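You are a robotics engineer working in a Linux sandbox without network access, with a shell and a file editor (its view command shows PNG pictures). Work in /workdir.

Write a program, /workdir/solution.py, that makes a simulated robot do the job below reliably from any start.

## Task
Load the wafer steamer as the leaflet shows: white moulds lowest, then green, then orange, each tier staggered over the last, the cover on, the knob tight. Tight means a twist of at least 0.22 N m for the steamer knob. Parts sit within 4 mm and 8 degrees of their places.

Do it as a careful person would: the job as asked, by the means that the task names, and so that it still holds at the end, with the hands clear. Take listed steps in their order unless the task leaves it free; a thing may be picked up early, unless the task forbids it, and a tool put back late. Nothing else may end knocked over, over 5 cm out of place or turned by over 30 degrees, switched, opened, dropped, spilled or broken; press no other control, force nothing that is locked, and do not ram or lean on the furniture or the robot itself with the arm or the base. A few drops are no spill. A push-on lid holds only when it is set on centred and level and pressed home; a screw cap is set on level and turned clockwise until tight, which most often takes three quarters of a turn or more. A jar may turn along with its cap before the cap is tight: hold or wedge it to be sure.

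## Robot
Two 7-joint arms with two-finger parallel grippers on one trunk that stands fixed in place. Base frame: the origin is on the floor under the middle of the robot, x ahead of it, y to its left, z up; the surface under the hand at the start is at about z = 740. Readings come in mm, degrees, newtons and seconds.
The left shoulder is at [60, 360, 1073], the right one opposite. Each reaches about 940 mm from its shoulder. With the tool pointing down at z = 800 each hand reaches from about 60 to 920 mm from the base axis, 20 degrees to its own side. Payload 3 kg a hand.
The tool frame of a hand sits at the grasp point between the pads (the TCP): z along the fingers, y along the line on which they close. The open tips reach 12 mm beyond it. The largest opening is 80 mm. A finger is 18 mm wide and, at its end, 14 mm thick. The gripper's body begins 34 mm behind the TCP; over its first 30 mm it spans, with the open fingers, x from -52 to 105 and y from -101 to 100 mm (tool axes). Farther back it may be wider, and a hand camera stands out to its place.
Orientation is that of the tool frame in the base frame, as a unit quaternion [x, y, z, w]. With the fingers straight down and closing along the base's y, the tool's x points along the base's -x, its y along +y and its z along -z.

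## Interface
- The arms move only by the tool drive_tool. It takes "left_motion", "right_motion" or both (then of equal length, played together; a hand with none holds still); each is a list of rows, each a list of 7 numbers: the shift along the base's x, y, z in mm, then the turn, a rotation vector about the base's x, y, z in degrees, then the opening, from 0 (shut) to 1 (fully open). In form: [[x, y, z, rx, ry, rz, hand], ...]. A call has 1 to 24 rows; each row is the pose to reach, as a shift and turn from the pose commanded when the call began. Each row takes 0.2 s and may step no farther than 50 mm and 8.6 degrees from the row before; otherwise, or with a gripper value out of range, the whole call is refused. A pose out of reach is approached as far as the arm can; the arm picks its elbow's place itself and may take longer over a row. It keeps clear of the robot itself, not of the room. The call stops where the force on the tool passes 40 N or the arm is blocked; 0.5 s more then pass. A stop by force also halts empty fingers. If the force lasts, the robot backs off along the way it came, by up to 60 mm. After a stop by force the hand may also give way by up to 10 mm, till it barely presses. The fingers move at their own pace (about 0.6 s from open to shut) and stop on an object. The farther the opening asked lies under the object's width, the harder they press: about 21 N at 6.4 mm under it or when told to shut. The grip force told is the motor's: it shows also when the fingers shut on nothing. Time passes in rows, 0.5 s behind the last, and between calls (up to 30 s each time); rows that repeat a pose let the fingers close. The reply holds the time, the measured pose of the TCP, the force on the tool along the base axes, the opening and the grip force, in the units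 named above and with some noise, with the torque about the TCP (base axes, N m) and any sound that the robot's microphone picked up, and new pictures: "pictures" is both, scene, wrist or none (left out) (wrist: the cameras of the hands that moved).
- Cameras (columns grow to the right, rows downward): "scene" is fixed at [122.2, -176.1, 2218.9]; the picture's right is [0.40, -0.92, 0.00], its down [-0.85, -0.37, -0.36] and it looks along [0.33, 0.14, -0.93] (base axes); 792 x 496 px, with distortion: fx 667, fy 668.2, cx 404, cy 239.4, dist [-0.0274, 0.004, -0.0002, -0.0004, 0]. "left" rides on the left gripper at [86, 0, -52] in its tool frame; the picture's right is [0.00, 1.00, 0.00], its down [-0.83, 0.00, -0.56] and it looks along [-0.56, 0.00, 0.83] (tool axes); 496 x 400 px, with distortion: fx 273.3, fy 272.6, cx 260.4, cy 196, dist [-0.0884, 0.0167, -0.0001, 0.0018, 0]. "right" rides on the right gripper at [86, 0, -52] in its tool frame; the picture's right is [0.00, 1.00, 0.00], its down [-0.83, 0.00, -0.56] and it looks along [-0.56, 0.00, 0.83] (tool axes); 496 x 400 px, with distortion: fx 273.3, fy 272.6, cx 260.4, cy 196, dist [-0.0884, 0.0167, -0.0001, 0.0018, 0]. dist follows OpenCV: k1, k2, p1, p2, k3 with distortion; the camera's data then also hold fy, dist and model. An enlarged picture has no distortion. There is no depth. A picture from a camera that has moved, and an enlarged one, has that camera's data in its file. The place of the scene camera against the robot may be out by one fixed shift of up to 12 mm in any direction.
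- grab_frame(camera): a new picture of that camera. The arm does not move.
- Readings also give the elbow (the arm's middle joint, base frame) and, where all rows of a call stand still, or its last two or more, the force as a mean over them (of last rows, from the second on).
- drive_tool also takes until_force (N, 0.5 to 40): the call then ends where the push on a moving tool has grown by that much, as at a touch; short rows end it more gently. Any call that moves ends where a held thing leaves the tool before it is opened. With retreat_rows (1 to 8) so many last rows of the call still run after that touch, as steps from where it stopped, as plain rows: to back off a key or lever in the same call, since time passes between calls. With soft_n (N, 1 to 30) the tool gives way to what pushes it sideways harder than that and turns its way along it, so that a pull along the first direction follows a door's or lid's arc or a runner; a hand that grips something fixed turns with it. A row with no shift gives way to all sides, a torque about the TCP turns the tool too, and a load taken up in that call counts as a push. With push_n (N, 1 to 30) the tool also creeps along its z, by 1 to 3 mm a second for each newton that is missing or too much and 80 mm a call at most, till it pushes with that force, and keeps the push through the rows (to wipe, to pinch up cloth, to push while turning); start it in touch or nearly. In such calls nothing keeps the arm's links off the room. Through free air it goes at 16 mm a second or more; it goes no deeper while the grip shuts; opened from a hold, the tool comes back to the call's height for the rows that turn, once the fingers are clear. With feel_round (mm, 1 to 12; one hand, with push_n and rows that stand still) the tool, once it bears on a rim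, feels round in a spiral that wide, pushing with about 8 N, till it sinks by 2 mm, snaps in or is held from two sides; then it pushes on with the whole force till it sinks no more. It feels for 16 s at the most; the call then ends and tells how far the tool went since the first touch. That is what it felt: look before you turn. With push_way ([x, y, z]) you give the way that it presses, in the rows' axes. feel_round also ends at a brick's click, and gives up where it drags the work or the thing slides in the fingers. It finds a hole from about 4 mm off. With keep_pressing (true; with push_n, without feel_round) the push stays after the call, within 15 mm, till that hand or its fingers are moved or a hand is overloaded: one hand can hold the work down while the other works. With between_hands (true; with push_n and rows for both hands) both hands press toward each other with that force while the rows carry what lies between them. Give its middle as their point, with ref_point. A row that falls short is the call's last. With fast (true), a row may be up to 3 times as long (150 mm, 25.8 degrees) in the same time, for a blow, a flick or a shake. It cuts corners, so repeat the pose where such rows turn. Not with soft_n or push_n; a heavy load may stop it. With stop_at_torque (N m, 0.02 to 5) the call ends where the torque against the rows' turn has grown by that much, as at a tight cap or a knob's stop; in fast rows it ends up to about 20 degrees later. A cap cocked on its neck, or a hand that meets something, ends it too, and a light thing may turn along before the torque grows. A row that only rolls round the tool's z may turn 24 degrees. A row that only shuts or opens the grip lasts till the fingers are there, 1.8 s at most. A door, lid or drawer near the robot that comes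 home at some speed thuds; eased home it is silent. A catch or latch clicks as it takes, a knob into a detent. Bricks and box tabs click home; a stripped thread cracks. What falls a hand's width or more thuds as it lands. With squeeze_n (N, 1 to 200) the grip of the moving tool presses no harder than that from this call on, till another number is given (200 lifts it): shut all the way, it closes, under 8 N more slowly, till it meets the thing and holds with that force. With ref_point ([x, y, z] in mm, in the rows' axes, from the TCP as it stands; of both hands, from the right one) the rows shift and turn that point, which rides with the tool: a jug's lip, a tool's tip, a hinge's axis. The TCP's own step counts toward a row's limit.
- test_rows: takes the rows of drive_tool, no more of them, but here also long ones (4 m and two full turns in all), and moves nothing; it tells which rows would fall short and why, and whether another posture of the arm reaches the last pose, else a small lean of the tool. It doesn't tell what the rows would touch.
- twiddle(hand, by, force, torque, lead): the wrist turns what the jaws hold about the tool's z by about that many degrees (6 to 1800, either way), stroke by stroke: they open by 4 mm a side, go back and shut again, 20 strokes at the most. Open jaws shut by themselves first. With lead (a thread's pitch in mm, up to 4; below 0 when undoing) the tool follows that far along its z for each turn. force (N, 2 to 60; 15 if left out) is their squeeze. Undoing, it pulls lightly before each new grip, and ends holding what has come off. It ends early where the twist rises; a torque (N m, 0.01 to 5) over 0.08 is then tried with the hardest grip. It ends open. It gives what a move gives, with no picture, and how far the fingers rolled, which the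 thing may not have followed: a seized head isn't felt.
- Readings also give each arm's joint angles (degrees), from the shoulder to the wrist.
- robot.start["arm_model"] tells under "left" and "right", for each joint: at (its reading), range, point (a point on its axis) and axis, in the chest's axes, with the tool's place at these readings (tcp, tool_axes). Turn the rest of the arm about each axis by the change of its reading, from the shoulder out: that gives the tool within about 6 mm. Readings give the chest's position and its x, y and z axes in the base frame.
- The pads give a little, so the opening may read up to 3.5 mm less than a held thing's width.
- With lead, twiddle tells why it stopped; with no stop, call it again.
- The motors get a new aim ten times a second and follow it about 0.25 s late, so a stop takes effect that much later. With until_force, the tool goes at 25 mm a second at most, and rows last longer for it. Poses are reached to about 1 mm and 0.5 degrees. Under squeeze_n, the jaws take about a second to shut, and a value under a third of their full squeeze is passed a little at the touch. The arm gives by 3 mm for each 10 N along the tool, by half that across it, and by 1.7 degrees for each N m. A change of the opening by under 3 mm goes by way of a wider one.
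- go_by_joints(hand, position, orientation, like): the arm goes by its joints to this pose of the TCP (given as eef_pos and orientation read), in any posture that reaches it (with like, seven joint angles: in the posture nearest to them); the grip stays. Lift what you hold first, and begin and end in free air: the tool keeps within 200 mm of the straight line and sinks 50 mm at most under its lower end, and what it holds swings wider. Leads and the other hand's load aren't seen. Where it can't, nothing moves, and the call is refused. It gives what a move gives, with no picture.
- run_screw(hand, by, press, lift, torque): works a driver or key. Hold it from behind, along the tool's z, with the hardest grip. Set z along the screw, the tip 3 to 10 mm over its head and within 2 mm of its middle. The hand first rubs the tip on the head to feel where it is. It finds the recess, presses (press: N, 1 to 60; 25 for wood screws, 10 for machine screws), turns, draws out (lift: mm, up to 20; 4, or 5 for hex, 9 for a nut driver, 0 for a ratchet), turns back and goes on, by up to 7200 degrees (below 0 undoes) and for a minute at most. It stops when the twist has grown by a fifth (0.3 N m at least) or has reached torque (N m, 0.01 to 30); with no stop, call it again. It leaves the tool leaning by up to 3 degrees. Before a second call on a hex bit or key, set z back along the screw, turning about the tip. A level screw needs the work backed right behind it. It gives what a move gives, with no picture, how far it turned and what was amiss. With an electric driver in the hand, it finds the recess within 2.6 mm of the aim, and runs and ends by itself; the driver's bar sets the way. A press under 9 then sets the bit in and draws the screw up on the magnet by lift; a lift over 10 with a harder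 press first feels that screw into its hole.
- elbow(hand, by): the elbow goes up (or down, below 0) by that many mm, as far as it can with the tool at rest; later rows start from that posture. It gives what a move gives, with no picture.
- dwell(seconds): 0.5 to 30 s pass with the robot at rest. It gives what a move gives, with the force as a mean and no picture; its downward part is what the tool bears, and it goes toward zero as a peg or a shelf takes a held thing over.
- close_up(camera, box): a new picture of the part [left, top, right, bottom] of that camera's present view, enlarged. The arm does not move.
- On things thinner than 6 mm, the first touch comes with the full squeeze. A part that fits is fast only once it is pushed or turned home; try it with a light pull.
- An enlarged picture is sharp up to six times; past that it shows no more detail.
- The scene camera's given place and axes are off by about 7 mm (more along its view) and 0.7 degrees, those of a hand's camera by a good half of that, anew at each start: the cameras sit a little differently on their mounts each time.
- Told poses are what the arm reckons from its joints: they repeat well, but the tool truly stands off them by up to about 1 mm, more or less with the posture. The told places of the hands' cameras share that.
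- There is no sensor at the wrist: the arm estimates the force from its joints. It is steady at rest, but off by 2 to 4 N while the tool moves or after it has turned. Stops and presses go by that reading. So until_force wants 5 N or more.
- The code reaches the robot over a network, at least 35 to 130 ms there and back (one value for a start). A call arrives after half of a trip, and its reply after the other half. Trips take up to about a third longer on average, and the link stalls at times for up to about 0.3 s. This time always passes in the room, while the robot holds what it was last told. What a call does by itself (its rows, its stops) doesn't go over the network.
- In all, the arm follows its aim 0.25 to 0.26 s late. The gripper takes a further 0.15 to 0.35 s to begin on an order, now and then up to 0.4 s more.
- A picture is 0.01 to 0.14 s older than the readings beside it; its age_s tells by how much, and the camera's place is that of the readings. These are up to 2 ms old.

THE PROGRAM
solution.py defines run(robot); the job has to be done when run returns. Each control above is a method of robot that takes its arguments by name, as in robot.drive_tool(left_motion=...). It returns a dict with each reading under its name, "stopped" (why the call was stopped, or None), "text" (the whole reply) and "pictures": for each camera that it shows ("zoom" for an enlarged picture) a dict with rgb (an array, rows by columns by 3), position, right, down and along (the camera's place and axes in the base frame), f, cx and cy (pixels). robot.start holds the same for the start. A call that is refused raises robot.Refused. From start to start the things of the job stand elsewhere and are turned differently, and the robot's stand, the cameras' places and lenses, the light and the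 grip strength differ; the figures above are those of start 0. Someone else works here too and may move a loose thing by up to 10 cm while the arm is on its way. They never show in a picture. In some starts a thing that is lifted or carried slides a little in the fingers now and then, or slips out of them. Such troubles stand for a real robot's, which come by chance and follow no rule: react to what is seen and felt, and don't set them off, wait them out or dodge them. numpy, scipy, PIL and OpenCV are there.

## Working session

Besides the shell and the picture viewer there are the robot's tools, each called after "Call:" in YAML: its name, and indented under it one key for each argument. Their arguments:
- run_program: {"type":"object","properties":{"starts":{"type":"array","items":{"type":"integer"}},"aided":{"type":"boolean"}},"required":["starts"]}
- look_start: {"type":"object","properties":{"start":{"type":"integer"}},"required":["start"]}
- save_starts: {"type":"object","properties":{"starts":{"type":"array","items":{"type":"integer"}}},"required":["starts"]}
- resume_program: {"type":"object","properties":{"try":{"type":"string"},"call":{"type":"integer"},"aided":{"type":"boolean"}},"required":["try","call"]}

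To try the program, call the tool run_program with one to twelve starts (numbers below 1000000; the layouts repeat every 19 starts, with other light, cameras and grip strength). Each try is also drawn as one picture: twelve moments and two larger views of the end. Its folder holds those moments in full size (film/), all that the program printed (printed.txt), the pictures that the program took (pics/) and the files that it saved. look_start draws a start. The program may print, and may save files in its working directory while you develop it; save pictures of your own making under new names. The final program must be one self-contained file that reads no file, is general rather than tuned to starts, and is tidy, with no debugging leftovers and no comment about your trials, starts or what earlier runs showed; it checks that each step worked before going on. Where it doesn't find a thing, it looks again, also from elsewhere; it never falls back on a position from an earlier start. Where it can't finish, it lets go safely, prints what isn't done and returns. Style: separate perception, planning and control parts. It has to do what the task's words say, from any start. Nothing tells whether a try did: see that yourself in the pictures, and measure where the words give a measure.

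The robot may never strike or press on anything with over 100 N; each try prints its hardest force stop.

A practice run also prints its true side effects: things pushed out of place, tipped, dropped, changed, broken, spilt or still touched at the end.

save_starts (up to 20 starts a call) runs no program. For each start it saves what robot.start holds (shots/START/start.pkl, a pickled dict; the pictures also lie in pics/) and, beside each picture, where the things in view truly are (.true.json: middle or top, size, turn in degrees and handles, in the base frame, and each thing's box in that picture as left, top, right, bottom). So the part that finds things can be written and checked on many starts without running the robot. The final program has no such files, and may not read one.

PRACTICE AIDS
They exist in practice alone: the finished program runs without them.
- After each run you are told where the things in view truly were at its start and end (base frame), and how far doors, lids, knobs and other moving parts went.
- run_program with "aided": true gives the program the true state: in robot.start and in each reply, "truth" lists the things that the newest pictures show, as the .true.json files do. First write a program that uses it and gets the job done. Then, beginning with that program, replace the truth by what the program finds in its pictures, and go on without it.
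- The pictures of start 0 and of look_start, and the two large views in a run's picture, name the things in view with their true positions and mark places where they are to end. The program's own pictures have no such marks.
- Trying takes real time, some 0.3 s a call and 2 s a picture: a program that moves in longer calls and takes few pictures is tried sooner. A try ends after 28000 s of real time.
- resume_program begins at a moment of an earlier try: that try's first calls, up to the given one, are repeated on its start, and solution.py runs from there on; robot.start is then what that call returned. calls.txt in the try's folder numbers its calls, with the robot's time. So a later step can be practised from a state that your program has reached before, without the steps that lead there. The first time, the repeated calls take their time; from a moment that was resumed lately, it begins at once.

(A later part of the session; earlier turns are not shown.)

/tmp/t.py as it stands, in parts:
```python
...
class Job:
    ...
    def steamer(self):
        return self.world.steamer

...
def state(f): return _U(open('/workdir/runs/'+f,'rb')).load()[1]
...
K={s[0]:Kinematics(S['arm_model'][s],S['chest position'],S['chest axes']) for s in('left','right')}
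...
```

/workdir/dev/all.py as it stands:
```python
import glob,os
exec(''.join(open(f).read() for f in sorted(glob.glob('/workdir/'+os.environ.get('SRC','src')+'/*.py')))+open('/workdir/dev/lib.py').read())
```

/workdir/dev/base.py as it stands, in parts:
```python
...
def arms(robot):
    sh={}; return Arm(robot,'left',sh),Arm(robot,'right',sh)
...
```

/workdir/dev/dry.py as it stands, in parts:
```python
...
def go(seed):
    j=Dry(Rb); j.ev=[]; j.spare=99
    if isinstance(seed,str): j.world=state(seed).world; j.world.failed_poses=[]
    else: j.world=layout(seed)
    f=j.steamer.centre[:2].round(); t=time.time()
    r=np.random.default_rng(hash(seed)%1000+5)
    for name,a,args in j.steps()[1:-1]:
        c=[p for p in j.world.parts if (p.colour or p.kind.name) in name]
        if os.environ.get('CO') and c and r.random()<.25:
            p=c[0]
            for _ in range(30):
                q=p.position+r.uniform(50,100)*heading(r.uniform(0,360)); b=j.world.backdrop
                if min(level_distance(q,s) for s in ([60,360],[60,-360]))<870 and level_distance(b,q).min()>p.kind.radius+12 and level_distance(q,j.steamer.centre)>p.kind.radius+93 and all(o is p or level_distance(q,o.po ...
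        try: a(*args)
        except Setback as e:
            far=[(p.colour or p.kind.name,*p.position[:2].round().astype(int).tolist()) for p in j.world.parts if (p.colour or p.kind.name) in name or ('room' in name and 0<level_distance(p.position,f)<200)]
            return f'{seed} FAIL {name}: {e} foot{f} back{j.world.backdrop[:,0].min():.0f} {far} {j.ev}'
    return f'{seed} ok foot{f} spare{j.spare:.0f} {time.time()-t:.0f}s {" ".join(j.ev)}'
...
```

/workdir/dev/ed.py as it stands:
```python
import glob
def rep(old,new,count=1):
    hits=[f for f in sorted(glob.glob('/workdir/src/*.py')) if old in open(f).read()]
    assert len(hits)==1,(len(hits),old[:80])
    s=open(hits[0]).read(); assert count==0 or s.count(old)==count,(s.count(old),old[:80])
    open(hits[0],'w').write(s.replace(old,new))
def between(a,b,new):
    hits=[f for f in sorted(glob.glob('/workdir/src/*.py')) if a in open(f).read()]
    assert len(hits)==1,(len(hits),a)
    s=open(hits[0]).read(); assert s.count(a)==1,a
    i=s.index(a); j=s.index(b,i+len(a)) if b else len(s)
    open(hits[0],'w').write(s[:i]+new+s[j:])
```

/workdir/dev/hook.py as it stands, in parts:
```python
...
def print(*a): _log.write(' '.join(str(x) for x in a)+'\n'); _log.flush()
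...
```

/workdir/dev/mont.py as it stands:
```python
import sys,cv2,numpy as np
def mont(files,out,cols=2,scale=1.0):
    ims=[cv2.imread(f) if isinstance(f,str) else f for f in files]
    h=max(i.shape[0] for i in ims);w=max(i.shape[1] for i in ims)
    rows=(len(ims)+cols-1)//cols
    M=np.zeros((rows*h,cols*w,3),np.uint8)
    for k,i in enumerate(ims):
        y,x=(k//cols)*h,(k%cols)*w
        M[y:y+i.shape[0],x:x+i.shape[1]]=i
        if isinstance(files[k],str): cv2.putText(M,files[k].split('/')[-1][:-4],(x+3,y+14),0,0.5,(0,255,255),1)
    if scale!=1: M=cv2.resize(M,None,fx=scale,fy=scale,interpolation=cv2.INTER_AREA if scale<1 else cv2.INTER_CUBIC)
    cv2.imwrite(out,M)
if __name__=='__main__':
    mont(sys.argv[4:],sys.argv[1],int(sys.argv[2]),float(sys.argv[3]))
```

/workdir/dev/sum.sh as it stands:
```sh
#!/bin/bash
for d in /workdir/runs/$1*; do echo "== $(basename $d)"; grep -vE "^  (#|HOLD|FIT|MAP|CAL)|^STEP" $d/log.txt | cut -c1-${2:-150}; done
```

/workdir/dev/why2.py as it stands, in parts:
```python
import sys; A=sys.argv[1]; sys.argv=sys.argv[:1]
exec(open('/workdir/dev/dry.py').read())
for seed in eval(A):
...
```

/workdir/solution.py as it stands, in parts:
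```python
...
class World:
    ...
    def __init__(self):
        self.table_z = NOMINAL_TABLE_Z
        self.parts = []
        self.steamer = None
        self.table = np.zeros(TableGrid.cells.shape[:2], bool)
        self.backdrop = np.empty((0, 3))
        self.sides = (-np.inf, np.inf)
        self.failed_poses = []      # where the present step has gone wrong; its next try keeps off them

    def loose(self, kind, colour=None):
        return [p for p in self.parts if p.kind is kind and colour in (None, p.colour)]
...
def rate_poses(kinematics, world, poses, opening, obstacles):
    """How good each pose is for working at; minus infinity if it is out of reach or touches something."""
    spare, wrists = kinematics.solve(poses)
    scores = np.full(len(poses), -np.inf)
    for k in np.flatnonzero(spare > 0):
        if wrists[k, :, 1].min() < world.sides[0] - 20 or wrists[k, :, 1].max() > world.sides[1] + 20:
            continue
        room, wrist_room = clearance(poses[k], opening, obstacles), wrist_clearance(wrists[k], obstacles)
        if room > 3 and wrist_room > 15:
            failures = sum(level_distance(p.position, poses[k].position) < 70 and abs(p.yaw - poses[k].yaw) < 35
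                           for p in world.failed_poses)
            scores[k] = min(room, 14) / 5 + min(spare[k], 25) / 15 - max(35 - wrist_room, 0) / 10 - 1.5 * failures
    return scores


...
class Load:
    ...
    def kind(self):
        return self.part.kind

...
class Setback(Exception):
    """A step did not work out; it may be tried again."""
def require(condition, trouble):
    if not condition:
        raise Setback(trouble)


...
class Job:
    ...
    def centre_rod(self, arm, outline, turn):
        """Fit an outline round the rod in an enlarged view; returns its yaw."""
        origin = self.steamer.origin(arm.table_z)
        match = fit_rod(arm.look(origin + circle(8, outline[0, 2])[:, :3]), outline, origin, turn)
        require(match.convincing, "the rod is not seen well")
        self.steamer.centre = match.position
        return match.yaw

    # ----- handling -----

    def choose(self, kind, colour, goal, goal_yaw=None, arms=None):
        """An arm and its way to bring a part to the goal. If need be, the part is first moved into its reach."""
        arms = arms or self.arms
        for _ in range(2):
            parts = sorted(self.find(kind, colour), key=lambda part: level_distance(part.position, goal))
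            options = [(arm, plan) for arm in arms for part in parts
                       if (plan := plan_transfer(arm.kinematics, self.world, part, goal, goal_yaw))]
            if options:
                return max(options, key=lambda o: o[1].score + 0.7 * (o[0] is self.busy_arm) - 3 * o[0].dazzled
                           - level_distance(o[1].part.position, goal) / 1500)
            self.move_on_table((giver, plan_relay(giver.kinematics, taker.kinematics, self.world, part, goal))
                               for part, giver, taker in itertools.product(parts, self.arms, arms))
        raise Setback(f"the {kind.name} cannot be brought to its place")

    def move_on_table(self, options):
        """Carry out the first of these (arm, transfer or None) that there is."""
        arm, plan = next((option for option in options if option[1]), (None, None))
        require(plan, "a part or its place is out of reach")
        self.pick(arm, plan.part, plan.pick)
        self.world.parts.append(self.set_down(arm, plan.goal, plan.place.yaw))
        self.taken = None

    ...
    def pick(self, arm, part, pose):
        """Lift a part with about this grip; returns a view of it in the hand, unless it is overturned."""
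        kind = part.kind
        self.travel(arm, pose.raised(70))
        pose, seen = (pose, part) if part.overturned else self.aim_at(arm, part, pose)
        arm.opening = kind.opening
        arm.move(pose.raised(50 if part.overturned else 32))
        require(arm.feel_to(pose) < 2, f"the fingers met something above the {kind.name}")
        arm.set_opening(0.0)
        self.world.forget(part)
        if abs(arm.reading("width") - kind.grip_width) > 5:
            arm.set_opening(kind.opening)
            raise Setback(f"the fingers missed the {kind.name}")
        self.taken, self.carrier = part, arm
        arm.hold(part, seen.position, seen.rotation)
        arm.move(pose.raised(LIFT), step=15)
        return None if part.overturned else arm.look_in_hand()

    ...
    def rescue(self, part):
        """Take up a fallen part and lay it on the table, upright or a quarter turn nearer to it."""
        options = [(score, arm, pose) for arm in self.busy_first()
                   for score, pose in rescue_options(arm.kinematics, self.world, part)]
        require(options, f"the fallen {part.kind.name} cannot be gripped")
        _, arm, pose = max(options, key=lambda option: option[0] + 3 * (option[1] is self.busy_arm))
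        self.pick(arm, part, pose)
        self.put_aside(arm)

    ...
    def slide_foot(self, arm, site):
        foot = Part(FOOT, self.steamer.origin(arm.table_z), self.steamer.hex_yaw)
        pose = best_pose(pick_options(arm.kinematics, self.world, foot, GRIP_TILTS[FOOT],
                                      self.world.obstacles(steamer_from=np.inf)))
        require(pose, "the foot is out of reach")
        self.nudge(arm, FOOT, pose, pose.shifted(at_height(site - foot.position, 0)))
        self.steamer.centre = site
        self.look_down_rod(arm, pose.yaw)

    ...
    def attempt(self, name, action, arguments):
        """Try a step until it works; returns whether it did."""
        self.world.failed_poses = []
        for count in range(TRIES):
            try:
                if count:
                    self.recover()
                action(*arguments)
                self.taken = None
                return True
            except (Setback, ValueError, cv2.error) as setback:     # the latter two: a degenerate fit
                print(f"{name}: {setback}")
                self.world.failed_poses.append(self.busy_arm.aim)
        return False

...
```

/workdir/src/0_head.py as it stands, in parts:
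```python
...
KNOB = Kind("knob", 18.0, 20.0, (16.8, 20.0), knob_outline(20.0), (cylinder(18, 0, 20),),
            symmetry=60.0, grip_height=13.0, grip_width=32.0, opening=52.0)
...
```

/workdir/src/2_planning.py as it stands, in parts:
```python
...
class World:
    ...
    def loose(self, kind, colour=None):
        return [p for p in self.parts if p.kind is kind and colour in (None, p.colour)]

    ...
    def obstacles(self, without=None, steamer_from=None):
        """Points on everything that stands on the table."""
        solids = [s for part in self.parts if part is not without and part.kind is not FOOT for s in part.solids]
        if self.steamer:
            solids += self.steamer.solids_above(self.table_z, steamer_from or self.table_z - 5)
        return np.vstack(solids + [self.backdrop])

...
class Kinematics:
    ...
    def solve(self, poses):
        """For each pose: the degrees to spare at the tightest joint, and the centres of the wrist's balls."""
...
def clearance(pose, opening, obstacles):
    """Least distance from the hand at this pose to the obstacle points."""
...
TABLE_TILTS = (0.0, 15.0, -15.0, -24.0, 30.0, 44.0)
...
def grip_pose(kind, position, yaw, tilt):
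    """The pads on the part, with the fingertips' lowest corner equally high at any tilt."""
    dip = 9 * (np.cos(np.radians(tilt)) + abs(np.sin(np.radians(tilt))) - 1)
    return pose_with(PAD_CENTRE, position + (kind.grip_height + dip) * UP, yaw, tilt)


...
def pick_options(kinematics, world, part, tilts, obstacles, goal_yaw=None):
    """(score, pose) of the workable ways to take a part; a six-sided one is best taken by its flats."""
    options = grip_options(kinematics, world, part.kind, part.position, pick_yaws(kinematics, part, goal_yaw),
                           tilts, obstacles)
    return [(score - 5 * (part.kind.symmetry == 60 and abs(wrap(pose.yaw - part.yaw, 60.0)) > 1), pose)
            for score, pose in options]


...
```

Call:
run_program:
  starts: [558,566,414,540,560,552]
  aided: true

```text
start 558: the program ran to its end; ended at 904 s after 394 calls; force stops 0; side effects: none; picture: runs/053_start558/film.png
truly, at the start (base frame, mm): steamer foot middle [658.0, 108.0, 810.0], turned 1.0 degrees; steamer leaf middle [458.0, 314.0, 756.0], turned -90.0 degrees; white sago mould middle [449.0, 167.0, 749.0], turned -63.0 degrees; white sago mould middle [522.0, -407.0, 749.0], turned 54.0 degrees; white sago mould middle [464.0, -252.0, 749.0], turned -96.0 degrees; steamer leaf middle [671.0, 296.0, 756.0], turned -45.0 degrees; green sago mould middle [799.0, -312.0, 749.0], turned -6.0 degrees; green sago mould middle [517.0, 44.0, 749.0], turned 32.0 degrees; green sago mould middle [545.0, -113.0, 749.0], turned 81.0 degrees; steamer leaf middle [577.0, 549.0, 756.0], turned -68.0 degrees; orange sago mould middle [449.0, -52.0, 749.0], turned -174.0 degrees; orange sago mould middle [437.0, -389.0, 749.0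], turned -9.0 degrees; orange sago mould middle [579.0, -306.0, 749.0], turned -106.0 degrees; drip cover middle [717.0, -73.0, 751.0], turned -92.0 degrees; steamer knob middle [445.0, 71.0, 750.0], turned 99.0 degrees
truly, at the end (base frame, mm): steamer foot middle [660.0, 109.0, 810.0], turned -1.0 degrees; steamer leaf middle [649.0, 115.0, 806.0], turned -121.0 degrees; white sago mould middle [661.0, 159.0, 770.0], turned -5.0 degrees; white sago mould middle [616.0, 85.0, 770.0], turned -138.0 degrees; white sago mould middle [703.0, 83.0, 770.0], turned -36.0 degrees; steamer leaf middle [649.0, 103.0, 774.0], turned -61.0 degrees; green sago mould middle [616.0, 134.0, 802.0], turned -8.0 degrees; green sago mould middle [659.0, 58.0, 802.0], turned -10.0 degrees; green sago mould middle [704.0, 133.0, 802.0], turned 106.0 degrees; steamer leaf middle [649.0, 103.0, 838.0], turned -61.0 degrees; orange sago mould middle [661.0, 158.0, 834.0], turned -93.0 degrees; orange sago mould middle [703.0, 83.0, 834.0], turned -38.0 degrees; orange sago mould middle [617.0, 84.0, 834.0], turned -98.0 degrees; drip cover middle [660.0, 109.0, 859.0], turned -97.0 degrees; steamer knob middle [660.0, 109.0, 880.0], turned 68.0 degrees

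start 566: the program ran to its end; ended at 813 s after 342 calls; force stops 0; side effects: none; picture: runs/053_start566/film.png
truly, at the start (base frame, mm): steamer foot middle [589.0, 90.0, 810.0], turned -94.0 degrees; steamer leaf middle [453.0, 308.0, 756.0], turned -128.0 degrees; white sago mould middle [363.0, 0.0, 749.0], turned -139.0 degrees; white sago mould middle [436.0, -288.0, 749.0], turned 176.0 degrees; white sago mould middle [399.0, -136.0, 749.0], turned -6.0 degrees; steamer leaf middle [680.0, 314.0, 756.0], turned -7.0 degrees; green sago mould middle [528.0, -295.0, 749.0], turned 85.0 degrees; green sago mould middle [490.0, -56.0, 749.0], turned 33.0 degrees; green sago mould middle [498.0, -165.0, 749.0], turned 160.0 degrees; steamer leaf middle [516.0, 524.0, 756.0], turned -14.0 degrees; orange sago mould middle [680.0, -269.0, 749.0], turned 111.0 degrees; orange sago mould middle [360.0, -214.0, 749.0], turned -104.0 degrees; orange sago mould middle [553.0, -399.0, 749.0], turned 145.0 degrees; drip cover middle [656.0, -113.0, 751.0], turned -95.0 degrees; steamer knob middle [375.0, 121.0, 750.0], turned -63.0 degrees; leaflet middle [902.0, 1.0, 873.0], turned -91.0 degrees
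truly, at the end (base frame, mm): steamer foot middle [591.0, 91.0, 810.0], turned -98.0 degrees; steamer leaf middle [586.0, 102.0, 774.0], turned -158.0 degrees; white sago mould middle [572.0, 137.0, 770.0], turned -132.0 degrees; white sago mould middle [560.0, 50.0, 770.0], turned -107.0 degrees; white sago mould middle [640.0, 83.0, 770.0], turned 10.0 degrees; steamer leaf middle [595.0, 79.0, 806.0], turned 22.0 degrees; green sago mould middle [609.0, 43.0, 802.0], turned 81.0 degrees; green sago mould middle [542.0, 98.0, 802.0], turned 9.0 degrees; green sago mould middle [621.0, 130.0, 802.0], turned 156.0 degrees; steamer leaf middle [583.0, 81.0, 838.0], turned -38.0 degrees; orange sago mould middle [573.0, 137.0, 834.0], turned -108.0 degrees; drip cover middle [591.0, 90.0, 859.0], turned -99.0 degrees; steamer knob middle [591.0, 91.0, 880.0], turned -98.0 degrees

start 414: the program ran to its end; ended at 860 s after 373 calls; force stops 0; side effects: none; picture: runs/053_start414/film.png
truly, at the start (base frame, mm): steamer foot middle [589.0, 90.0, 810.0], turned -94.0 degrees; steamer leaf middle [453.0, 308.0, 756.0], turned -128.0 degrees; white sago mould middle [363.0, 0.0, 749.0], turned -139.0 degrees; white sago mould middle [436.0, -288.0, 749.0], turned 176.0 degrees; white sago mould middle [399.0, -136.0, 749.0], turned -6.0 degrees; steamer leaf middle [680.0, 314.0, 756.0], turned -7.0 degrees; green sago mould middle [528.0, -295.0, 749.0], turned 85.0 degrees; green sago mould middle [490.0, -56.0, 749.0], turned 33.0 degrees; green sago mould middle [498.0, -165.0, 749.0], turned 160.0 degrees; steamer leaf middle [516.0, 524.0, 756.0], turned -14.0 degrees; orange sago mould middle [680.0, -269.0, 749.0], turned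 111.0 degrees; orange sago mould middle [360.0, -214.0, 749.0], turned -104.0 degrees; orange sago mould middle [553.0, -399.0, 749.0], turned 145.0 degrees; drip cover middle [656.0, -113.0, 751.0], turned -95.0 degrees; steamer knob middle [375.0, 121.0, 750.0], turned -63.0 degrees
truly, at the end (base frame, mm): steamer foot middle [586.0, 91.0, 810.0], turned -99.0 degrees; steamer leaf middle [581.0, 102.0, 774.0], turned -159.0 degrees; white sago mould middle [568.0, 138.0, 770.0], turned -133.0 degrees; white sago mould middle [554.0, 52.0, 770.0], turned -119.0 degrees; white sago mould middle [636.0, 83.0, 770.0], turned 50.0 degrees; steamer leaf middle [590.0, 79.0, 806.0], turned 21.0 degrees; green sago mould middle [603.0, 44.0, 802.0], turned -169.0 degrees; green sago mould middle [537.0, 99.0, 802.0], turned 28.0 degrees; green sago mould middle [617.0, 130.0, 802.0], turned 155.0 degrees; steamer leaf middle [578.0, 81.0, 838.0], turned -39.0 degrees; orange sago mould middle [554.0, 53.0, 834.0], turned 126.0 degrees; orange sago mould middle [568.0, 138.0, 834.0], turned -150.0 degrees; drip cover middle [586.0, 91.0, 859.0], turned -100.0 degrees; steamer knob middle [586.0, 91.0, 880.0], turned -100.0 degrees

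start 540: the program ran to its end; ended at 829 s after 340 calls; force stops 0; side effects: none; picture: runs/053_start540/film.png
truly, at the start (base frame, mm): steamer foot middle [651.0, -52.0, 810.0], turned -103.0 degrees; steamer leaf middle [549.0, 169.0, 756.0], turned -86.0 degrees; white sago mould middle [796.0, -54.0, 749.0], turned 97.0 degrees; white sago mould middle [482.0, -233.0, 749.0], turned -171.0 degrees; white sago mould middle [487.0, -431.0, 749.0], turned 41.0 degrees; steamer leaf middle [765.0, 160.0, 756.0], turned 15.0 degrees; green sago mould middle [773.0, -534.0, 749.0], turned 26.0 degrees; green sago mould middle [595.0, -210.0, 749.0], turned -91.0 degrees; green sago mould middle [856.0, -413.0, 749.0], turned 170.0 degrees; steamer leaf middle [747.0, 415.0, 756.0], turned 50.0 degrees; orange sago mould middle [524.0, -133.0, 749.0], turned 3.0 degrees; orange sago mould middle [537.0, -324.0, 749.0], turned 74.0 degrees; orange sago mould middle [596.0, -585.0, 749.0], turned 137.0 degrees; drip cover middle [746.0, -268.0, 751.0], turned -86.0 degrees; steamer knob middle [490.0, 1.0, 750.0], turned -100.0 degrees
truly, at the end (base frame, mm): steamer foot middle [649.0, -52.0, 810.0], turned -104.0 degrees; steamer leaf middle [645.0, -40.0, 774.0], turned -164.0 degrees; white sago mould middle [613.0, -88.0, 770.0], turned 85.0 degrees; white sago mould middle [697.0, -64.0, 770.0], turned 137.0 degrees; white sago mould middle [635.0, -3.0, 770.0], turned 99.0 degrees; steamer leaf middle [652.0, -64.0, 806.0], turned 16.0 degrees; green sago mould middle [600.0, -39.0, 802.0], turned 25.0 degrees; green sago mould middle [684.0, -16.0, 802.0], turned -92.0 degrees; green sago mould middle [663.0, -100.0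, 802.0], turned -20.0 degrees; steamer leaf middle [645.0, -40.0, 838.0], turned -164.0 degrees; orange sago mould middle [635.0, -4.0, 834.0], turned -117.0 degrees; orange sago mould middle [614.0, -87.0, 834.0], turned 133.0 degrees; drip cover middle [649.0, -51.0, 859.0], turned -88.0 degrees; steamer knob middle [649.0, -52.0, 880.0], turned -136.0 degrees

start 560: the program ran to its end; ended at 1146 s after 490 calls; force stops 0; side effects: none; picture: runs/053_start560/film.png
truly, at the start (base frame, mm): steamer foot middle [763.0, 121.0, 810.0], turned -91.0 degrees; steamer leaf middle [639.0, 321.0, 756.0], turned -83.0 degrees; white sago mould middle [678.0, -24.0, 749.0], turned -36.0 degrees; white sago mould middle [573.0, -333.0, 749.0], turned 105.0 degrees; white sago mould middle [674.0, -191.0, 749.0], turned -7.0 degrees; steamer leaf middle [827.0, 317.0, 756.0], turned 3.0 degrees; green sago mould middle [633.0, 128.0, 749.0], turned 38.0 degrees; green sago mould middle [914.0, -245.0, 749.0], turned -166.0 degrees; green sago mould middle [764.0, -275.0, 749.0], turned -104.0 degrees; steamer leaf middle [751.0, 521.0, 756.0], turned 82.0 degrees; orange sago mould middle [654.0, -115.0, 749.0], turned 4.0 degrees; orange sago mould middle [657.0, -274.0, 749.0], turned 52.0 degrees; orange sago mould middle [815.0, -386.0, 749.0], turned 109.0 degrees; drip cover middle [854.0, -75.0, 751.0], turned -91.0 degrees; steamer knob middle [900.0, 155.0, 750.0], turned 99.0 degrees
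truly, at the end (base frame, mm): steamer foot middle [786.0, 202.0, 810.0], turned -98.0 degrees; steamer leaf middle [774.0, 203.0, 806.0], turned -97.0 degrees; white sago mould middle [755.0, 163.0, 770.0], turned 147.0 degrees; steamer leaf middle [799.0, 200.0, 774.0], turned 82.0 degrees; drip cover middle [786.0, 201.0, 859.0], turned -22.0 degrees; steamer knob middle [786.0, 202.0, 880.0], turned 91.0 degrees

start 552: the program ran to its end; ended at 943 s after 389 calls; force stops 0; side effects: none; picture: runs/053_start552/film.png
truly, at the start (base frame, mm): steamer foot middle [586.0, -61.0, 810.0], turned -100.0 degrees; steamer leaf middle [487.0, 144.0, 756.0], turned -80.0 degrees; white sago mould middle [442.0, -2.0, 749.0], turned 127.0 degrees; white sago mould middle [747.0, -454.0, 749.0], turned 69.0 degrees; white sago mould middle [438.0, -279.0, 749.0], turned -128.0 degrees; steamer leaf middle [681.0, 160.0, 756.0], turned -46.0 degrees; green sago mould middle [428.0, -191.0, 749.0], turned -81.0 degrees; green sago mould middle [539.0, -190.0, 749.0], turned -73.0 degrees; green sago mould middle [616.0, -572.0, 749.0], turned 77.0 degrees; steamer leaf middle [527.0, 416.0, 756.0], turned 155.0 degrees; orange sago mould middle [639.0, -430.0, 749.0], turned -146.0 degrees; orange sago mould middle [536.0, -541.0, 749.0], turned 163.0 degrees; orange sago mould middle [443.0, -419.0, 749.0], turned -131.0 degrees; drip cover middle [693.0, -254.0, 751.0], turned -92.0 degrees; steamer knob middle [729.0, -94.0, 750.0], turned -130.0 degrees; leaflet middle [938.0, -34.0, 873.0], turned -93.0 degrees
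truly, at the end (base frame, mm): steamer foot middle [584.0, -60.0, 810.0], turned -102.0 degrees; steamer leaf middle [576.0, -69.0, 774.0], turned -42.0 degrees; white sago mould middle [570.0, -12.0, 770.0], turned 145.0 degrees; white sago mould middle [634.0, -70.0, 770.0], turned 66.0 degrees; white sago mould middle [550.0, -97.0, 770.0], turned -130.0 degrees; steamer leaf middle [572.0, -57.0, 806.0], turned -102.0 degrees; green sago mould middle [535.0, -48.0, 802.0], turned -44.0 degrees; green sago mould middle [618.0, -23.0, 802.0], turned -86.0 degrees; green sago mould middle [600.0, -107.0, 802.0], turned 74.0 degrees; steamer leaf middle [581.0, -48.0, 838.0], turned -162.0 degrees; orange sago mould middle [551.0, -96.0, 834.0], turned 119.0 degrees; orange sago mould middle [633.0, -69.0, 834.0], turned -134.0 degrees; drip cover middle [585.0, -59.0, 859.0], turned -96.0 degrees; steamer knob middle [584.0, -60.0, 880.0], turned -119.0 degrees
```

```bash
cd /workdir && cat src/*.py > solution.py; dev/sum.sh 053 150 | grep -vE "FALLEN|PERCHED|TWIST|RESTING"; grep -c leant runs/053*/log.txt; (cat src/*.py dev/lib.py dev/t12.py) > /tmp/t.py; python3 /tmp/t.py '053*' | grep -E "^[lr] 1 " | cut -c1-200; grep -E "fit_rod|fit_level|^STEP|^[a-z]" runs/053_start560/log.txt | cut -c1-70 | awk '{ if ($1=="FIT") {k=int(substr($4,2)/4) " " int($5/4); if (k!=p) print; p=k} else print}' | head -50
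```

```text
== 053_start414
white mould 1: the mould left the fingers
orange mould 1: the mould left the fingers
The knob went 22 degrees past the cover; its last twist read 0.41 N m.
END after call 372 real 1538
== 053_start540
The knob went 18 degrees past the cover; its last twist read 0.39 N m.
END after call 338 real 1445
== 053_start552
green mould 2: the mould left the fingers
leaf 3: the leaf left the fingers
The knob went 21 degrees past the cover; its last twist read 0.30 N m.
END after call 388 real 1621
== 053_start558
white mould 1: the mould left the fingers
leaf 2: the fingers missed the leaf
orange mould 1: the mould left the fingers
The knob went 23 degrees past the cover; its last twist read 0.32 N m.
END after call 392 real 1576
== 053_start560
making room: the fingers missed the knob
making room: a part or its place is out of reach
making room: a part or its place is out of reach
making room: a part or its place is out of reach
The knob went 23 degrees past the cover; its last twist read 0.28 N m.
END after call 489 real 1837
== 053_start566
The knob went 19 degrees past the cover; its last twist read 0.55 N m.
END after call 341 real 1430
runs/053_start414/log.txt:0
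runs/053_start540/log.txt:0
runs/053_start552/log.txt:0
runs/053_start558/log.txt:0
runs/053_start560/log.txt:0
runs/053_start566/log.txt:0
l 1 837 [('053_start560#50', 85, False), ('053_start560#49', 85, False), ('053_start560#48', 88, False), ('053_start560#47', 114, False), ('053_start560#151', 127, False), ('053_start560#150', 127, Fa
r 1 683 [('053_start540#104', 94, False), ('053_start540#103', 94, False), ('053_start540#102', 122, False), ('053_start552#91', 122, False), ('053_start552#90', 123, False), ('053_start552#48', 126, 
STEP 0 survey after call 0 real 0 cpu 0
STEP 1 making room after call 38 real 196 cpu 55
  FIT 19 fit_level [762.   120.71 739.05] yaw 0.0 lean [0. 0.] sup 1.0
making room: the fingers missed the knob
  FIT 27 fit_level [788.26 196.22 739.05] yaw 0.0 lean [0. 0.] sup 1.0
  FIT 28 fit_rod [788.68 195.93 739.52] yaw -0.6 lean [0. 0.] sup 1.00
making room: a part or its place is out of reach
  FIT 30 fit_level [788.36 196.21 739.05] yaw 0.0 lean [0. 0.] sup 1.0
  FIT 31 fit_rod [788.79 195.87 739.34] yaw -0.6 lean [0. 0.] sup 1.00
making room: a part or its place is out of reach
  FIT 33 fit_level [788.02 196.28 739.05] yaw 0.0 lean [0. 0.] sup 1.0
  FIT 34 fit_rod [788.09 195.95 739.35] yaw -0.6 lean [0. 0.] sup 1.00
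making room: a part or its place is out of reach
  FIT 36 fit_level [788.07 196.67 739.05] yaw 0.0 lean [0. 0.] sup 1.0
  FIT 37 fit_rod [787.9  196.75 739.43] yaw -0.6 lean [0. 0.] sup 1.00
STEP 2 leaf 1 after call 116 real 431 cpu 87
  FIT 40 fit_level [788.41 196.41 739.05] yaw 0.0 lean [0. 0.] sup 1.0
STEP 3 white mould 1 after call 136 real 491 cpu 92
STEP 4 white mould 2 after call 154 real 539 cpu 94
STEP 5 white mould 3 after call 172 real 588 cpu 97
STEP 6 leaf 2 after call 202 real 666 cpu 100
STEP 7 green mould 1 after call 222 real 726 cpu 106
STEP 8 green mould 2 after call 240 real 771 cpu 108
STEP 9 green mould 3 after call 272 real 868 cpu 118
STEP 10 leaf 3 after call 305 real 972 cpu 126
STEP 11 orange mould 1 after call 326 real 1036 cpu 132
STEP 12 orange mould 2 after call 344 real 1084 cpu 134
STEP 13 orange mould 3 after call 374 real 1164 cpu 138
  FIT 110 fit_level [787.95 196.65 821.05] yaw 119.3 lean [0. 0.] sup 
STEP 14 cover after call 408 real 1265 cpu 146
  FIT 115 fit_level [788.08 196.58 821.05] yaw 119.3 lean [0. 0.] sup 
  FIT 116 fit_rod [787.66 196.62 740.19] yaw -0.7 lean [0. 0.] sup 1.0
  FIT 116 fit_level [788.43 196.5  789.05] yaw 59.9 lean [0. 0.] sup 1
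STEP 15 knob after call 440 real 1371 cpu 155
  FIT 121 fit_level [788.29 195.51 847.05] yaw 0.0 lean [0. 0.] sup 1.
STEP 16 tightening after call 463 real 1478 cpu 157
```

```bash
cd /workdir && grep MAP runs/053_start560/log.txt | cut -c1-520; sed -n '/^STEP 1 /,/^STEP 2 /p' runs/053_start560/log.txt | grep -v "picture" | sed -E 's/ q\[[^]]*\]//; s/ Tz[^ ]*//; s/lean \[0. 0.\] //' | cut -c1-110
```

```text
  MAP [('white', 572, -335), ('orange', 653, -115), ('orange', 657, -275), ('cover', 854, -76), ('green', 764, -275), ('white', 673, -191), ('orange', 815, -387), ('foot', 760, 124), ('green', 632, 128), ('white', 676, -24), ('green', 915, -247), ('leaf', 651, 323), ('leaf', 738, 523), ('leaf', 825, 330), ('knob', 899, 156)] (np.float64(-538.0), np.float64(730.0)) [ 970.   -202.    739.52] [1380.1   278.   1019.52]
STEP 1 making room after call 38 real 196 cpu 55
  #39 123.3 l [751.1,100.2,911.9] F[3.2,-1.2,0.7] w79.9/0.1  
  FIT 19 fit_level [762.   120.71 739.05] yaw 0.0 sup 1.00 vis 1.00
  #41 124.8 l [758.2,96.6,911.7] F[4.6,0.0,0.7] w79.9/0.0  
  #42 125.6 l [758.2,96.6,911.6] F[4.2,0.2,1.5] w79.9/0.1  
  FIT 20 fit_rod [762.37 120.51 739.38] yaw -0.6 sup 1.00 vis 1.00
  #44 133.2 l [725.8,187.1,875.6] F[1.2,1.2,0.9] w79.9/0.0  
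  #45 136.1 l [897.6,157.1,828.5] F[1.8,-0.6,1.6] w79.9/0.0  
  FIT 21 fit_standing [898.65 154.85 739.05] yaw 38.8 sup 1.00 vis 1.00
  #47 138.6 l [898.0,156.6,790.1] F[0.3,-0.9,0.6] w52.0/0.1  
  #48 140.7 l [897.6,156.6,758.0] F[-0.5,0.9,0.4] w52.0/0.1 {'until_force': 8.0} 
  #49 142.3 l [897.2,156.2,757.8] F[0.1,1.8,-0.8] w0.0/27.5  
  #50 143.6 l [897.2,156.2,757.8] F[0.6,2.6,-0.8] w52.0/0.1  
making room: the fingers missed the knob
  #51 146.6 l [897.2,156.2,949.2] F[0.0,0.1,-1.9] w52.0/0.1  
  #52 148.5 l [805.3,182.0,949.5] F[2.7,0.3,0.3] w52.0/0.0  
  #54 155.6 l [725.6,134.7,912.0] F[3.2,1.5,0.9] w79.9/0.1  
  #55 157.4 l [753.4,95.7,911.8] F[2.9,0.9,0.6] w79.9/0.0  
  FIT 23 fit_level [761.98 120.72 739.05] yaw 0.0 sup 1.00 vis 1.00
  #57 158.9 l [758.5,97.1,911.8] F[2.5,1.3,-0.2] w79.9/0.0  
  #58 159.6 l [758.4,97.0,911.9] F[2.1,1.1,-1.0] w79.9/0.0  
  FIT 24 fit_rod [762.64 120.36 739.44] yaw -0.7 sup 1.00 vis 1.00
  #60 167.1 l [824.4,331.0,837.7] F[-0.1,1.7,-0.9] w79.9/0.0  
  FIT 25 fit_standing [825.52 329.17 739.05] yaw 33.4 sup 0.90 vis 0.96
  #62 169.7 l [824.5,329.9,799.8] F[-1.1,1.1,-0.2] w46.1/0.1  
  #63 171.7 l [825.9,330.4,768.8] F[-0.9,0.8,-0.7] w46.1/0.1 {'until_force': 8.0} 
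  #64 172.8 l [825.8,330.5,768.7] F[-0.4,-0.4,-0.4] w24.8/37.1  
  HOLD leaf [  1.11  -0.79 -29.65] tilt -23.9 (tool -23.9, yaw -67) roll 0.0
  #65 174.6 l [825.9,330.3,813.6] F[-0.2,-1.7,-2.5] w24.8/37.2  
  FIT 26 fit_close [826.27 329.63 783.76] yaw 33.5 lean [0.07 0.11] sup 0.75 vis 0.84
  HOLD leaf [  0.71   0.2  -29.54] tilt -23.8 (tool -23.9, yaw -67) roll 0.1
  #67 178.2 l [899.5,379.7,813.4] F[-3.2,0.0,-2.3] w24.8/36.7  
  #68 181.2 l [899.9,379.8,768.4] F[3.2,-0.2,4.1] w24.8/37.1 {'until_force': 8.0} 
  #69 182.8 l [899.9,379.8,768.4] F[1.3,0.0,-0.2] w45.7/0.0  
  #70 184.5 l [899.1,379.8,838.5] F[2.0,0.6,-1.3] w45.7/0.1  
  #71 189.1 l [761.7,118.0,916.8] F[8.0,0.2,0.5] w79.7/0.1  
  #72 194.4 l [762.0,118.8,795.6] F[0.7,0.3,0.1] w39.8/0.1 {'until_force': 8.0} 
  #73 195.8 l [762.0,118.8,795.6] F[-0.4,-0.3,1.9] w9.9/36.6  
  #74 200.1 l [787.8,194.4,795.5] F[-1.4,-2.4,0.8] w9.9/36.7  
  #75 201.5 l [787.8,194.4,795.5] F[-1.2,-0.2,0.0] w40.0/0.0  
  #76 203.6 l [787.4,194.2,914.2] F[0.8,-1.2,-0.4] w40.0/0.1  
  #77 205.0 l [775.8,173.8,911.6] F[-0.3,0.8,-0.9] w79.9/0.0  
  FIT 27 fit_level [788.26 196.22 739.05] yaw 0.0 sup 1.00 vis 1.00
  #79 206.6 l [779.6,172.0,912.1] F[-0.6,0.1,0.1] w79.9/0.0  
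  #80 207.3 l [779.6,171.9,912.1] F[0.4,-0.3,-0.1] w79.9/0.1  
  FIT 28 fit_rod [788.68 195.93 739.52] yaw -0.6 sup 1.00 vis 1.00
making room: a part or its place is out of reach
  #82 212.3 l [780.1,172.5,949.5] F[-0.4,-0.6,-0.5] w79.9/0.0  
  #84 215.2 l [780.0,171.9,911.6] F[0.0,-0.7,0.4] w79.9/0.0  
  FIT 30 fit_level [788.36 196.21 739.05] yaw 0.0 sup 1.00 vis 1.00
  #86 216.7 l [785.3,171.7,911.7] F[-0.8,-1.5,-0.1] w79.9/0.0  
  #87 217.5 l [785.3,171.7,911.8] F[-0.2,-1.7,-0.5] w79.9/0.1  
  FIT 31 fit_rod [788.79 195.87 739.34] yaw -0.6 sup 1.00 vis 1.00
making room: a part or its place is out of reach
  #89 226.3 l [785.3,172.2,949.1] F[0.6,-0.6,-1.1] w79.9/0.0  
  #91 230.1 l [764.7,186.9,911.9] F[-2.1,-0.6,0.3] w79.9/0.1  
  FIT 33 fit_level [788.02 196.28 739.05] yaw 0.0 sup 1.00 vis 1.00
  #93 231.7 l [767.4,183.5,911.6] F[-1.6,0.9,0.1] w79.9/0.0  
  #94 232.4 l [767.4,183.5,911.8] F[-1.2,1.2,-0.7] w79.9/0.0  
  FIT 34 fit_rod [788.09 195.95 739.35] yaw -0.6 sup 1.00 vis 1.00
making room: a part or its place is out of reach
  #96 240.5 l [767.4,183.3,948.9] F[-2.0,-0.8,-1.3] w79.9/0.1  
  #98 247.4 l [723.0,221.7,912.1] F[-1.0,-0.2,0.8] w79.9/0.0  
  #99 250.1 l [792.8,221.9,912.5] F[-2.3,-0.3,-0.1] w79.9/0.0  
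  FIT 36 fit_level [788.07 196.67 739.05] yaw 0.0 sup 1.00 vis 1.00
  #101 251.7 l [787.8,220.8,912.1] F[-0.5,-0.2,0.2] w79.9/0.0  
  #102 252.4 l [787.9,221.1,912.3] F[-0.5,-0.4,0.5] w79.9/0.0  
  FIT 37 fit_rod [787.9  196.75 739.43] yaw -0.6 sup 1.00 vis 1.00
  #104 259.8 l [710.0,180.5,899.1] F[-1.1,-1.0,-0.1] w79.9/0.0  
  #105 263.1 l [888.0,63.8,828.2] F[-2.0,-0.7,0.8] w79.9/0.1  
  FIT 38 fit_standing [890.39  63.4  739.05] yaw 31.0 sup 1.00 vis 1.00
  #107 265.7 l [888.2,63.5,790.1] F[-2.4,0.0,1.4] w51.8/0.1  
  #108 267.9 l [887.8,63.3,757.9] F[-1.3,-0.1,-1.4] w51.8/0.1 {'until_force': 8.0} 
  #109 269.6 l [887.9,63.2,758.0] F[-0.7,-1.0,-1.9] w33.7/37.4  
  HOLD knob [ -2.5   -0.17 -18.95] tilt 43.9 (tool 43.9, yaw -179) roll 0.0
  #110 271.4 l [887.8,63.4,802.5] F[-0.2,0.7,-2.1] w33.7/37.1  
  #111 272.1 l [887.8,63.4,802.4] F[0.2,0.7,-2.1] w33.7/37.2  
  FIT 39 fit_close [889.93  63.13 783.4 ] yaw 30.8 lean [-0.2  -0.03] sup 0.94 vis 1.00
  HOLD knob [ -2.13   0.3  -19.  ] tilt 43.7 (tool 43.9, yaw -179) roll 0.1
  #113 275.6 l [597.6,38.9,803.3] F[2.0,-1.0,0.2] w33.7/36.9  
  #114 278.9 l [599.2,38.0,758.2] F[0.5,0.6,-1.2] w33.7/36.5 {'until_force': 8.0} ["stopped in row 12 (left ha
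  #115 280.0 l [598.2,38.3,758.2] F[0.2,0.3,-0.7] w51.7/0.2  
  #116 282.1 l [598.3,39.2,839.4] F[-0.4,-0.2,-1.1] w51.7/0.0  
STEP 2 leaf 1 after call 116 real 431 cpu 87
```

```bash
cd /workdir && cat > /tmp/c.py <<'E'
exec(open('/workdir/dev/all.py').read())
j=state('053_start560/state2.pkl'); w=j.world; w.failed_poses=[]; K=[a.kinematics for a in j.arms]
k=w.loose(KNOB)[0]; k.position=np.array([890.4,63.4,739.05]); k.yaw=31.
R0=WRIST_RADII.copy()
for c in ([762.6,120.4],[788.68,195.93],[787.9,196.75]):
    w.steamer.centre=np.array([*c,739.3])
    for less in (0,4,8,12):
        WRIST_RADII=R0-less
        o=[(i,round(s,1),round(p.yaw),p.tilt) for i,kk in enumerate(K) for s,p in pick_options(kk,w,k,TABLE_TILTS,w.obstacles(k))]
        print(c,less,len(o),[tuple(float(x) for x in t) for t in o[:3]])
E
python3 /tmp/c.py
```

```text
[762.6, 120.4] 0 0 []
[762.6, 120.4] 4 0 []
[762.6, 120.4] 8 0 []
[762.6, 120.4] 12 0 []
[788.68, 195.93] 0 1 [(0.0, -5.0, -179.0, 44.0)]
[788.68, 195.93] 4 1 [(0.0, -4.6, -179.0, 44.0)]
[788.68, 195.93] 8 1 [(0.0, -4.2, -179.0, 44.0)]
[788.68, 195.93] 12 1 [(0.0, -3.8, -179.0, 44.0)]
[787.9, 196.75] 0 1 [(0.0, -5.0, -179.0, 44.0)]
[787.9, 196.75] 4 1 [(0.0, -4.6, -179.0, 44.0)]
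[787.9, 196.75] 8 1 [(0.0, -4.2, -179.0, 44.0)]
[787.9, 196.75] 12 1 [(0.0, -3.8, -179.0, 44.0)]
```

```bash
cd /workdir && cat > /tmp/c.py <<'E'
exec(open('/workdir/dev/all.py').read())
j=state('053_start560/state2.pkl'); w=j.world; w.failed_poses=[]; K=j.arms[0].kinematics
k=w.loose(KNOB)[0]; R0=WRIST_RADII.copy(); w.steamer.centre=np.array([788.68,195.93,739.3]); r=np.random.default_rng(0)
for t in range(10):
    k.position=np.array([890.4,63.4,739.05])+[*r.normal(0,1.2,2),0]; k.yaw=31.+r.normal(0,4); n=[]
    for less in (0,4,8,12):
        WRIST_RADII=R0-less; n.append(len(pick_options(K,w,k,TABLE_TILTS,w.obstacles(k))))
    print(k.position[:2],round(k.yaw),n)
WRIST_RADII=R0
for y in (-200,-190,-185,-180,-175,-170,-160):
    p=grip_pose(KNOB,np.array([890.4,63.4,739.05]),y,44.); s,wr=K.solve([p]); o=w.obstacles(k)
    print(y,'spare',s.round(),'room',round(clearance(p,KNOB.opening,o),1),'wrist',(np.linalg.norm(o[:,None]-wr[0],axis=-1)-R0).min(0).round())
E
python3 /tmp/c.py
```

```text
[890.55  63.24] 34 [0, 0, 0, 0]
[890.53  62.76] 32 [0, 0, 0, 0]
[891.96  64.54] 28 [0, 1, 1, 1]
[888.88  62.65] 31 [1, 1, 1, 1]
[887.61  63.14] 26 [1, 2, 2, 2]
[889.52  62.75] 30 [1, 1, 1, 1]
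[890.89  64.65] 30 [1, 1, 1, 1]
[892.04  62.6 ] 32 [0, 1, 1, 1]
[891.48  63.51] 28 [0, 1, 1, 1]
[889.29  62.85] 32 [1, 1, 1, 1]
-200 spare [-4.] room 15.8 wrist [11. 15. 16.]
-190 spare [-2.] room 12.7 wrist [12. 11. 40.]
-185 spare [1.] room 13.8 wrist [16. 13. 53.]
-180 spare [1.] room 13.4 wrist [21. 16. 65.]
-175 spare [-1.] room 13.8 wrist [29. 20. 76.]
-170 spare [-7.] room 13.6 wrist [39. 26. 88.]
-160 spare [-90.] room 13.2 wrist [60. 39. 89.]
```

```bash
cd /workdir && python3 - <<'E'
import sys; sys.path.insert(0,'dev')
from ed import *
rep('''its next try keeps off them
''','''its next try keeps off them
        self.leeway = 0.0           # what it may take off the margins of the joints (degrees) and the wrist (mm)
''')
rep('''    for k in np.flatnonzero(spare > 0):''','''    for k in np.flatnonzero(spare > -world.leeway):''')
rep('''wrist_room > 15:''','''wrist_room > 15 - world.leeway:''')
rep('''    # ----- handling -----

''','''    # ----- handling -----

    def require_plan(self, plan, trouble):
        """Without a plan, the step's next try makes do with narrower margins."""
        if not plan:
            self.world.leeway = min(self.world.leeway + 4.0, 8.0)
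            raise Setback(trouble)

''')
rep('''require(plan, "a part or its place is out of reach")''','''self.require_plan(plan, "a part or its place is out of reach")''')
rep('''require(options, f"the fallen''','''self.require_plan(options, f"the fallen''')
rep('''require(pose, "the foot is out of reach")''','''self.require_plan(pose, "the foot is out of reach")''')
rep('''        self.world.failed_poses = []
''','''        self.world.failed_poses, self.world.leeway = [], 0.0
''')
rep('''f"the fingers met something above the {kind.name}")''','''f"the arm met something on its way down to the {kind.name}")''')
s=open('dev/dry.py').read()
s=s.replace("        try: a(*args)\n","""        j.world.leeway=0.
        try:
            for n in range(3):
                try: a(*args); break
                except Setback:
                    j.ev.append('retry')
                    if n==2: raise
""")
open('dev/dry.py','w').write(s)
E
awk 'length>120' src/*.py; CO=1 timeout 500 python3 dev/dry.py "[4,46]+list(range(60,90))" v | cut -c1-210 | grep -E "retry|FAIL|fail"; cat src/*.py > solution.py; python3 -m py_compile solution.py; cp solution.py solution_v054.py
```

```text
4 ok foot[783.  48.] spare4 46s l:leaf[653. 199.] l:knob[849. 165.] slide47 r:mould[ 886. -144.] CO[695. 452.] CO[897. 162.] retry retry l:mould[897. 162.]
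46 FAIL orange mould 3: a part or its place is out of reach foot[723. -52.] back947 [('orange', 867, 50)] ['CO[876. -99.]', 'r:mould[876. -99.]', 'CO[867.  50.]', 'retry', 'retry', 'retry']
63 ok foot[714. 158.] spare3 50s l:mould[888. 596.] CO[526. 560.] CO[846. 199.] retry retry CO[867. -43.] r:mould[867. -43.] CO[652.  62.] l:knob[652.  62.]
1 of 32 fail; moves 47 slides [30, 30, 30, 30, 30, 30, 30, 30, 47, 47, 47, 47, 47, 47, 47]
```

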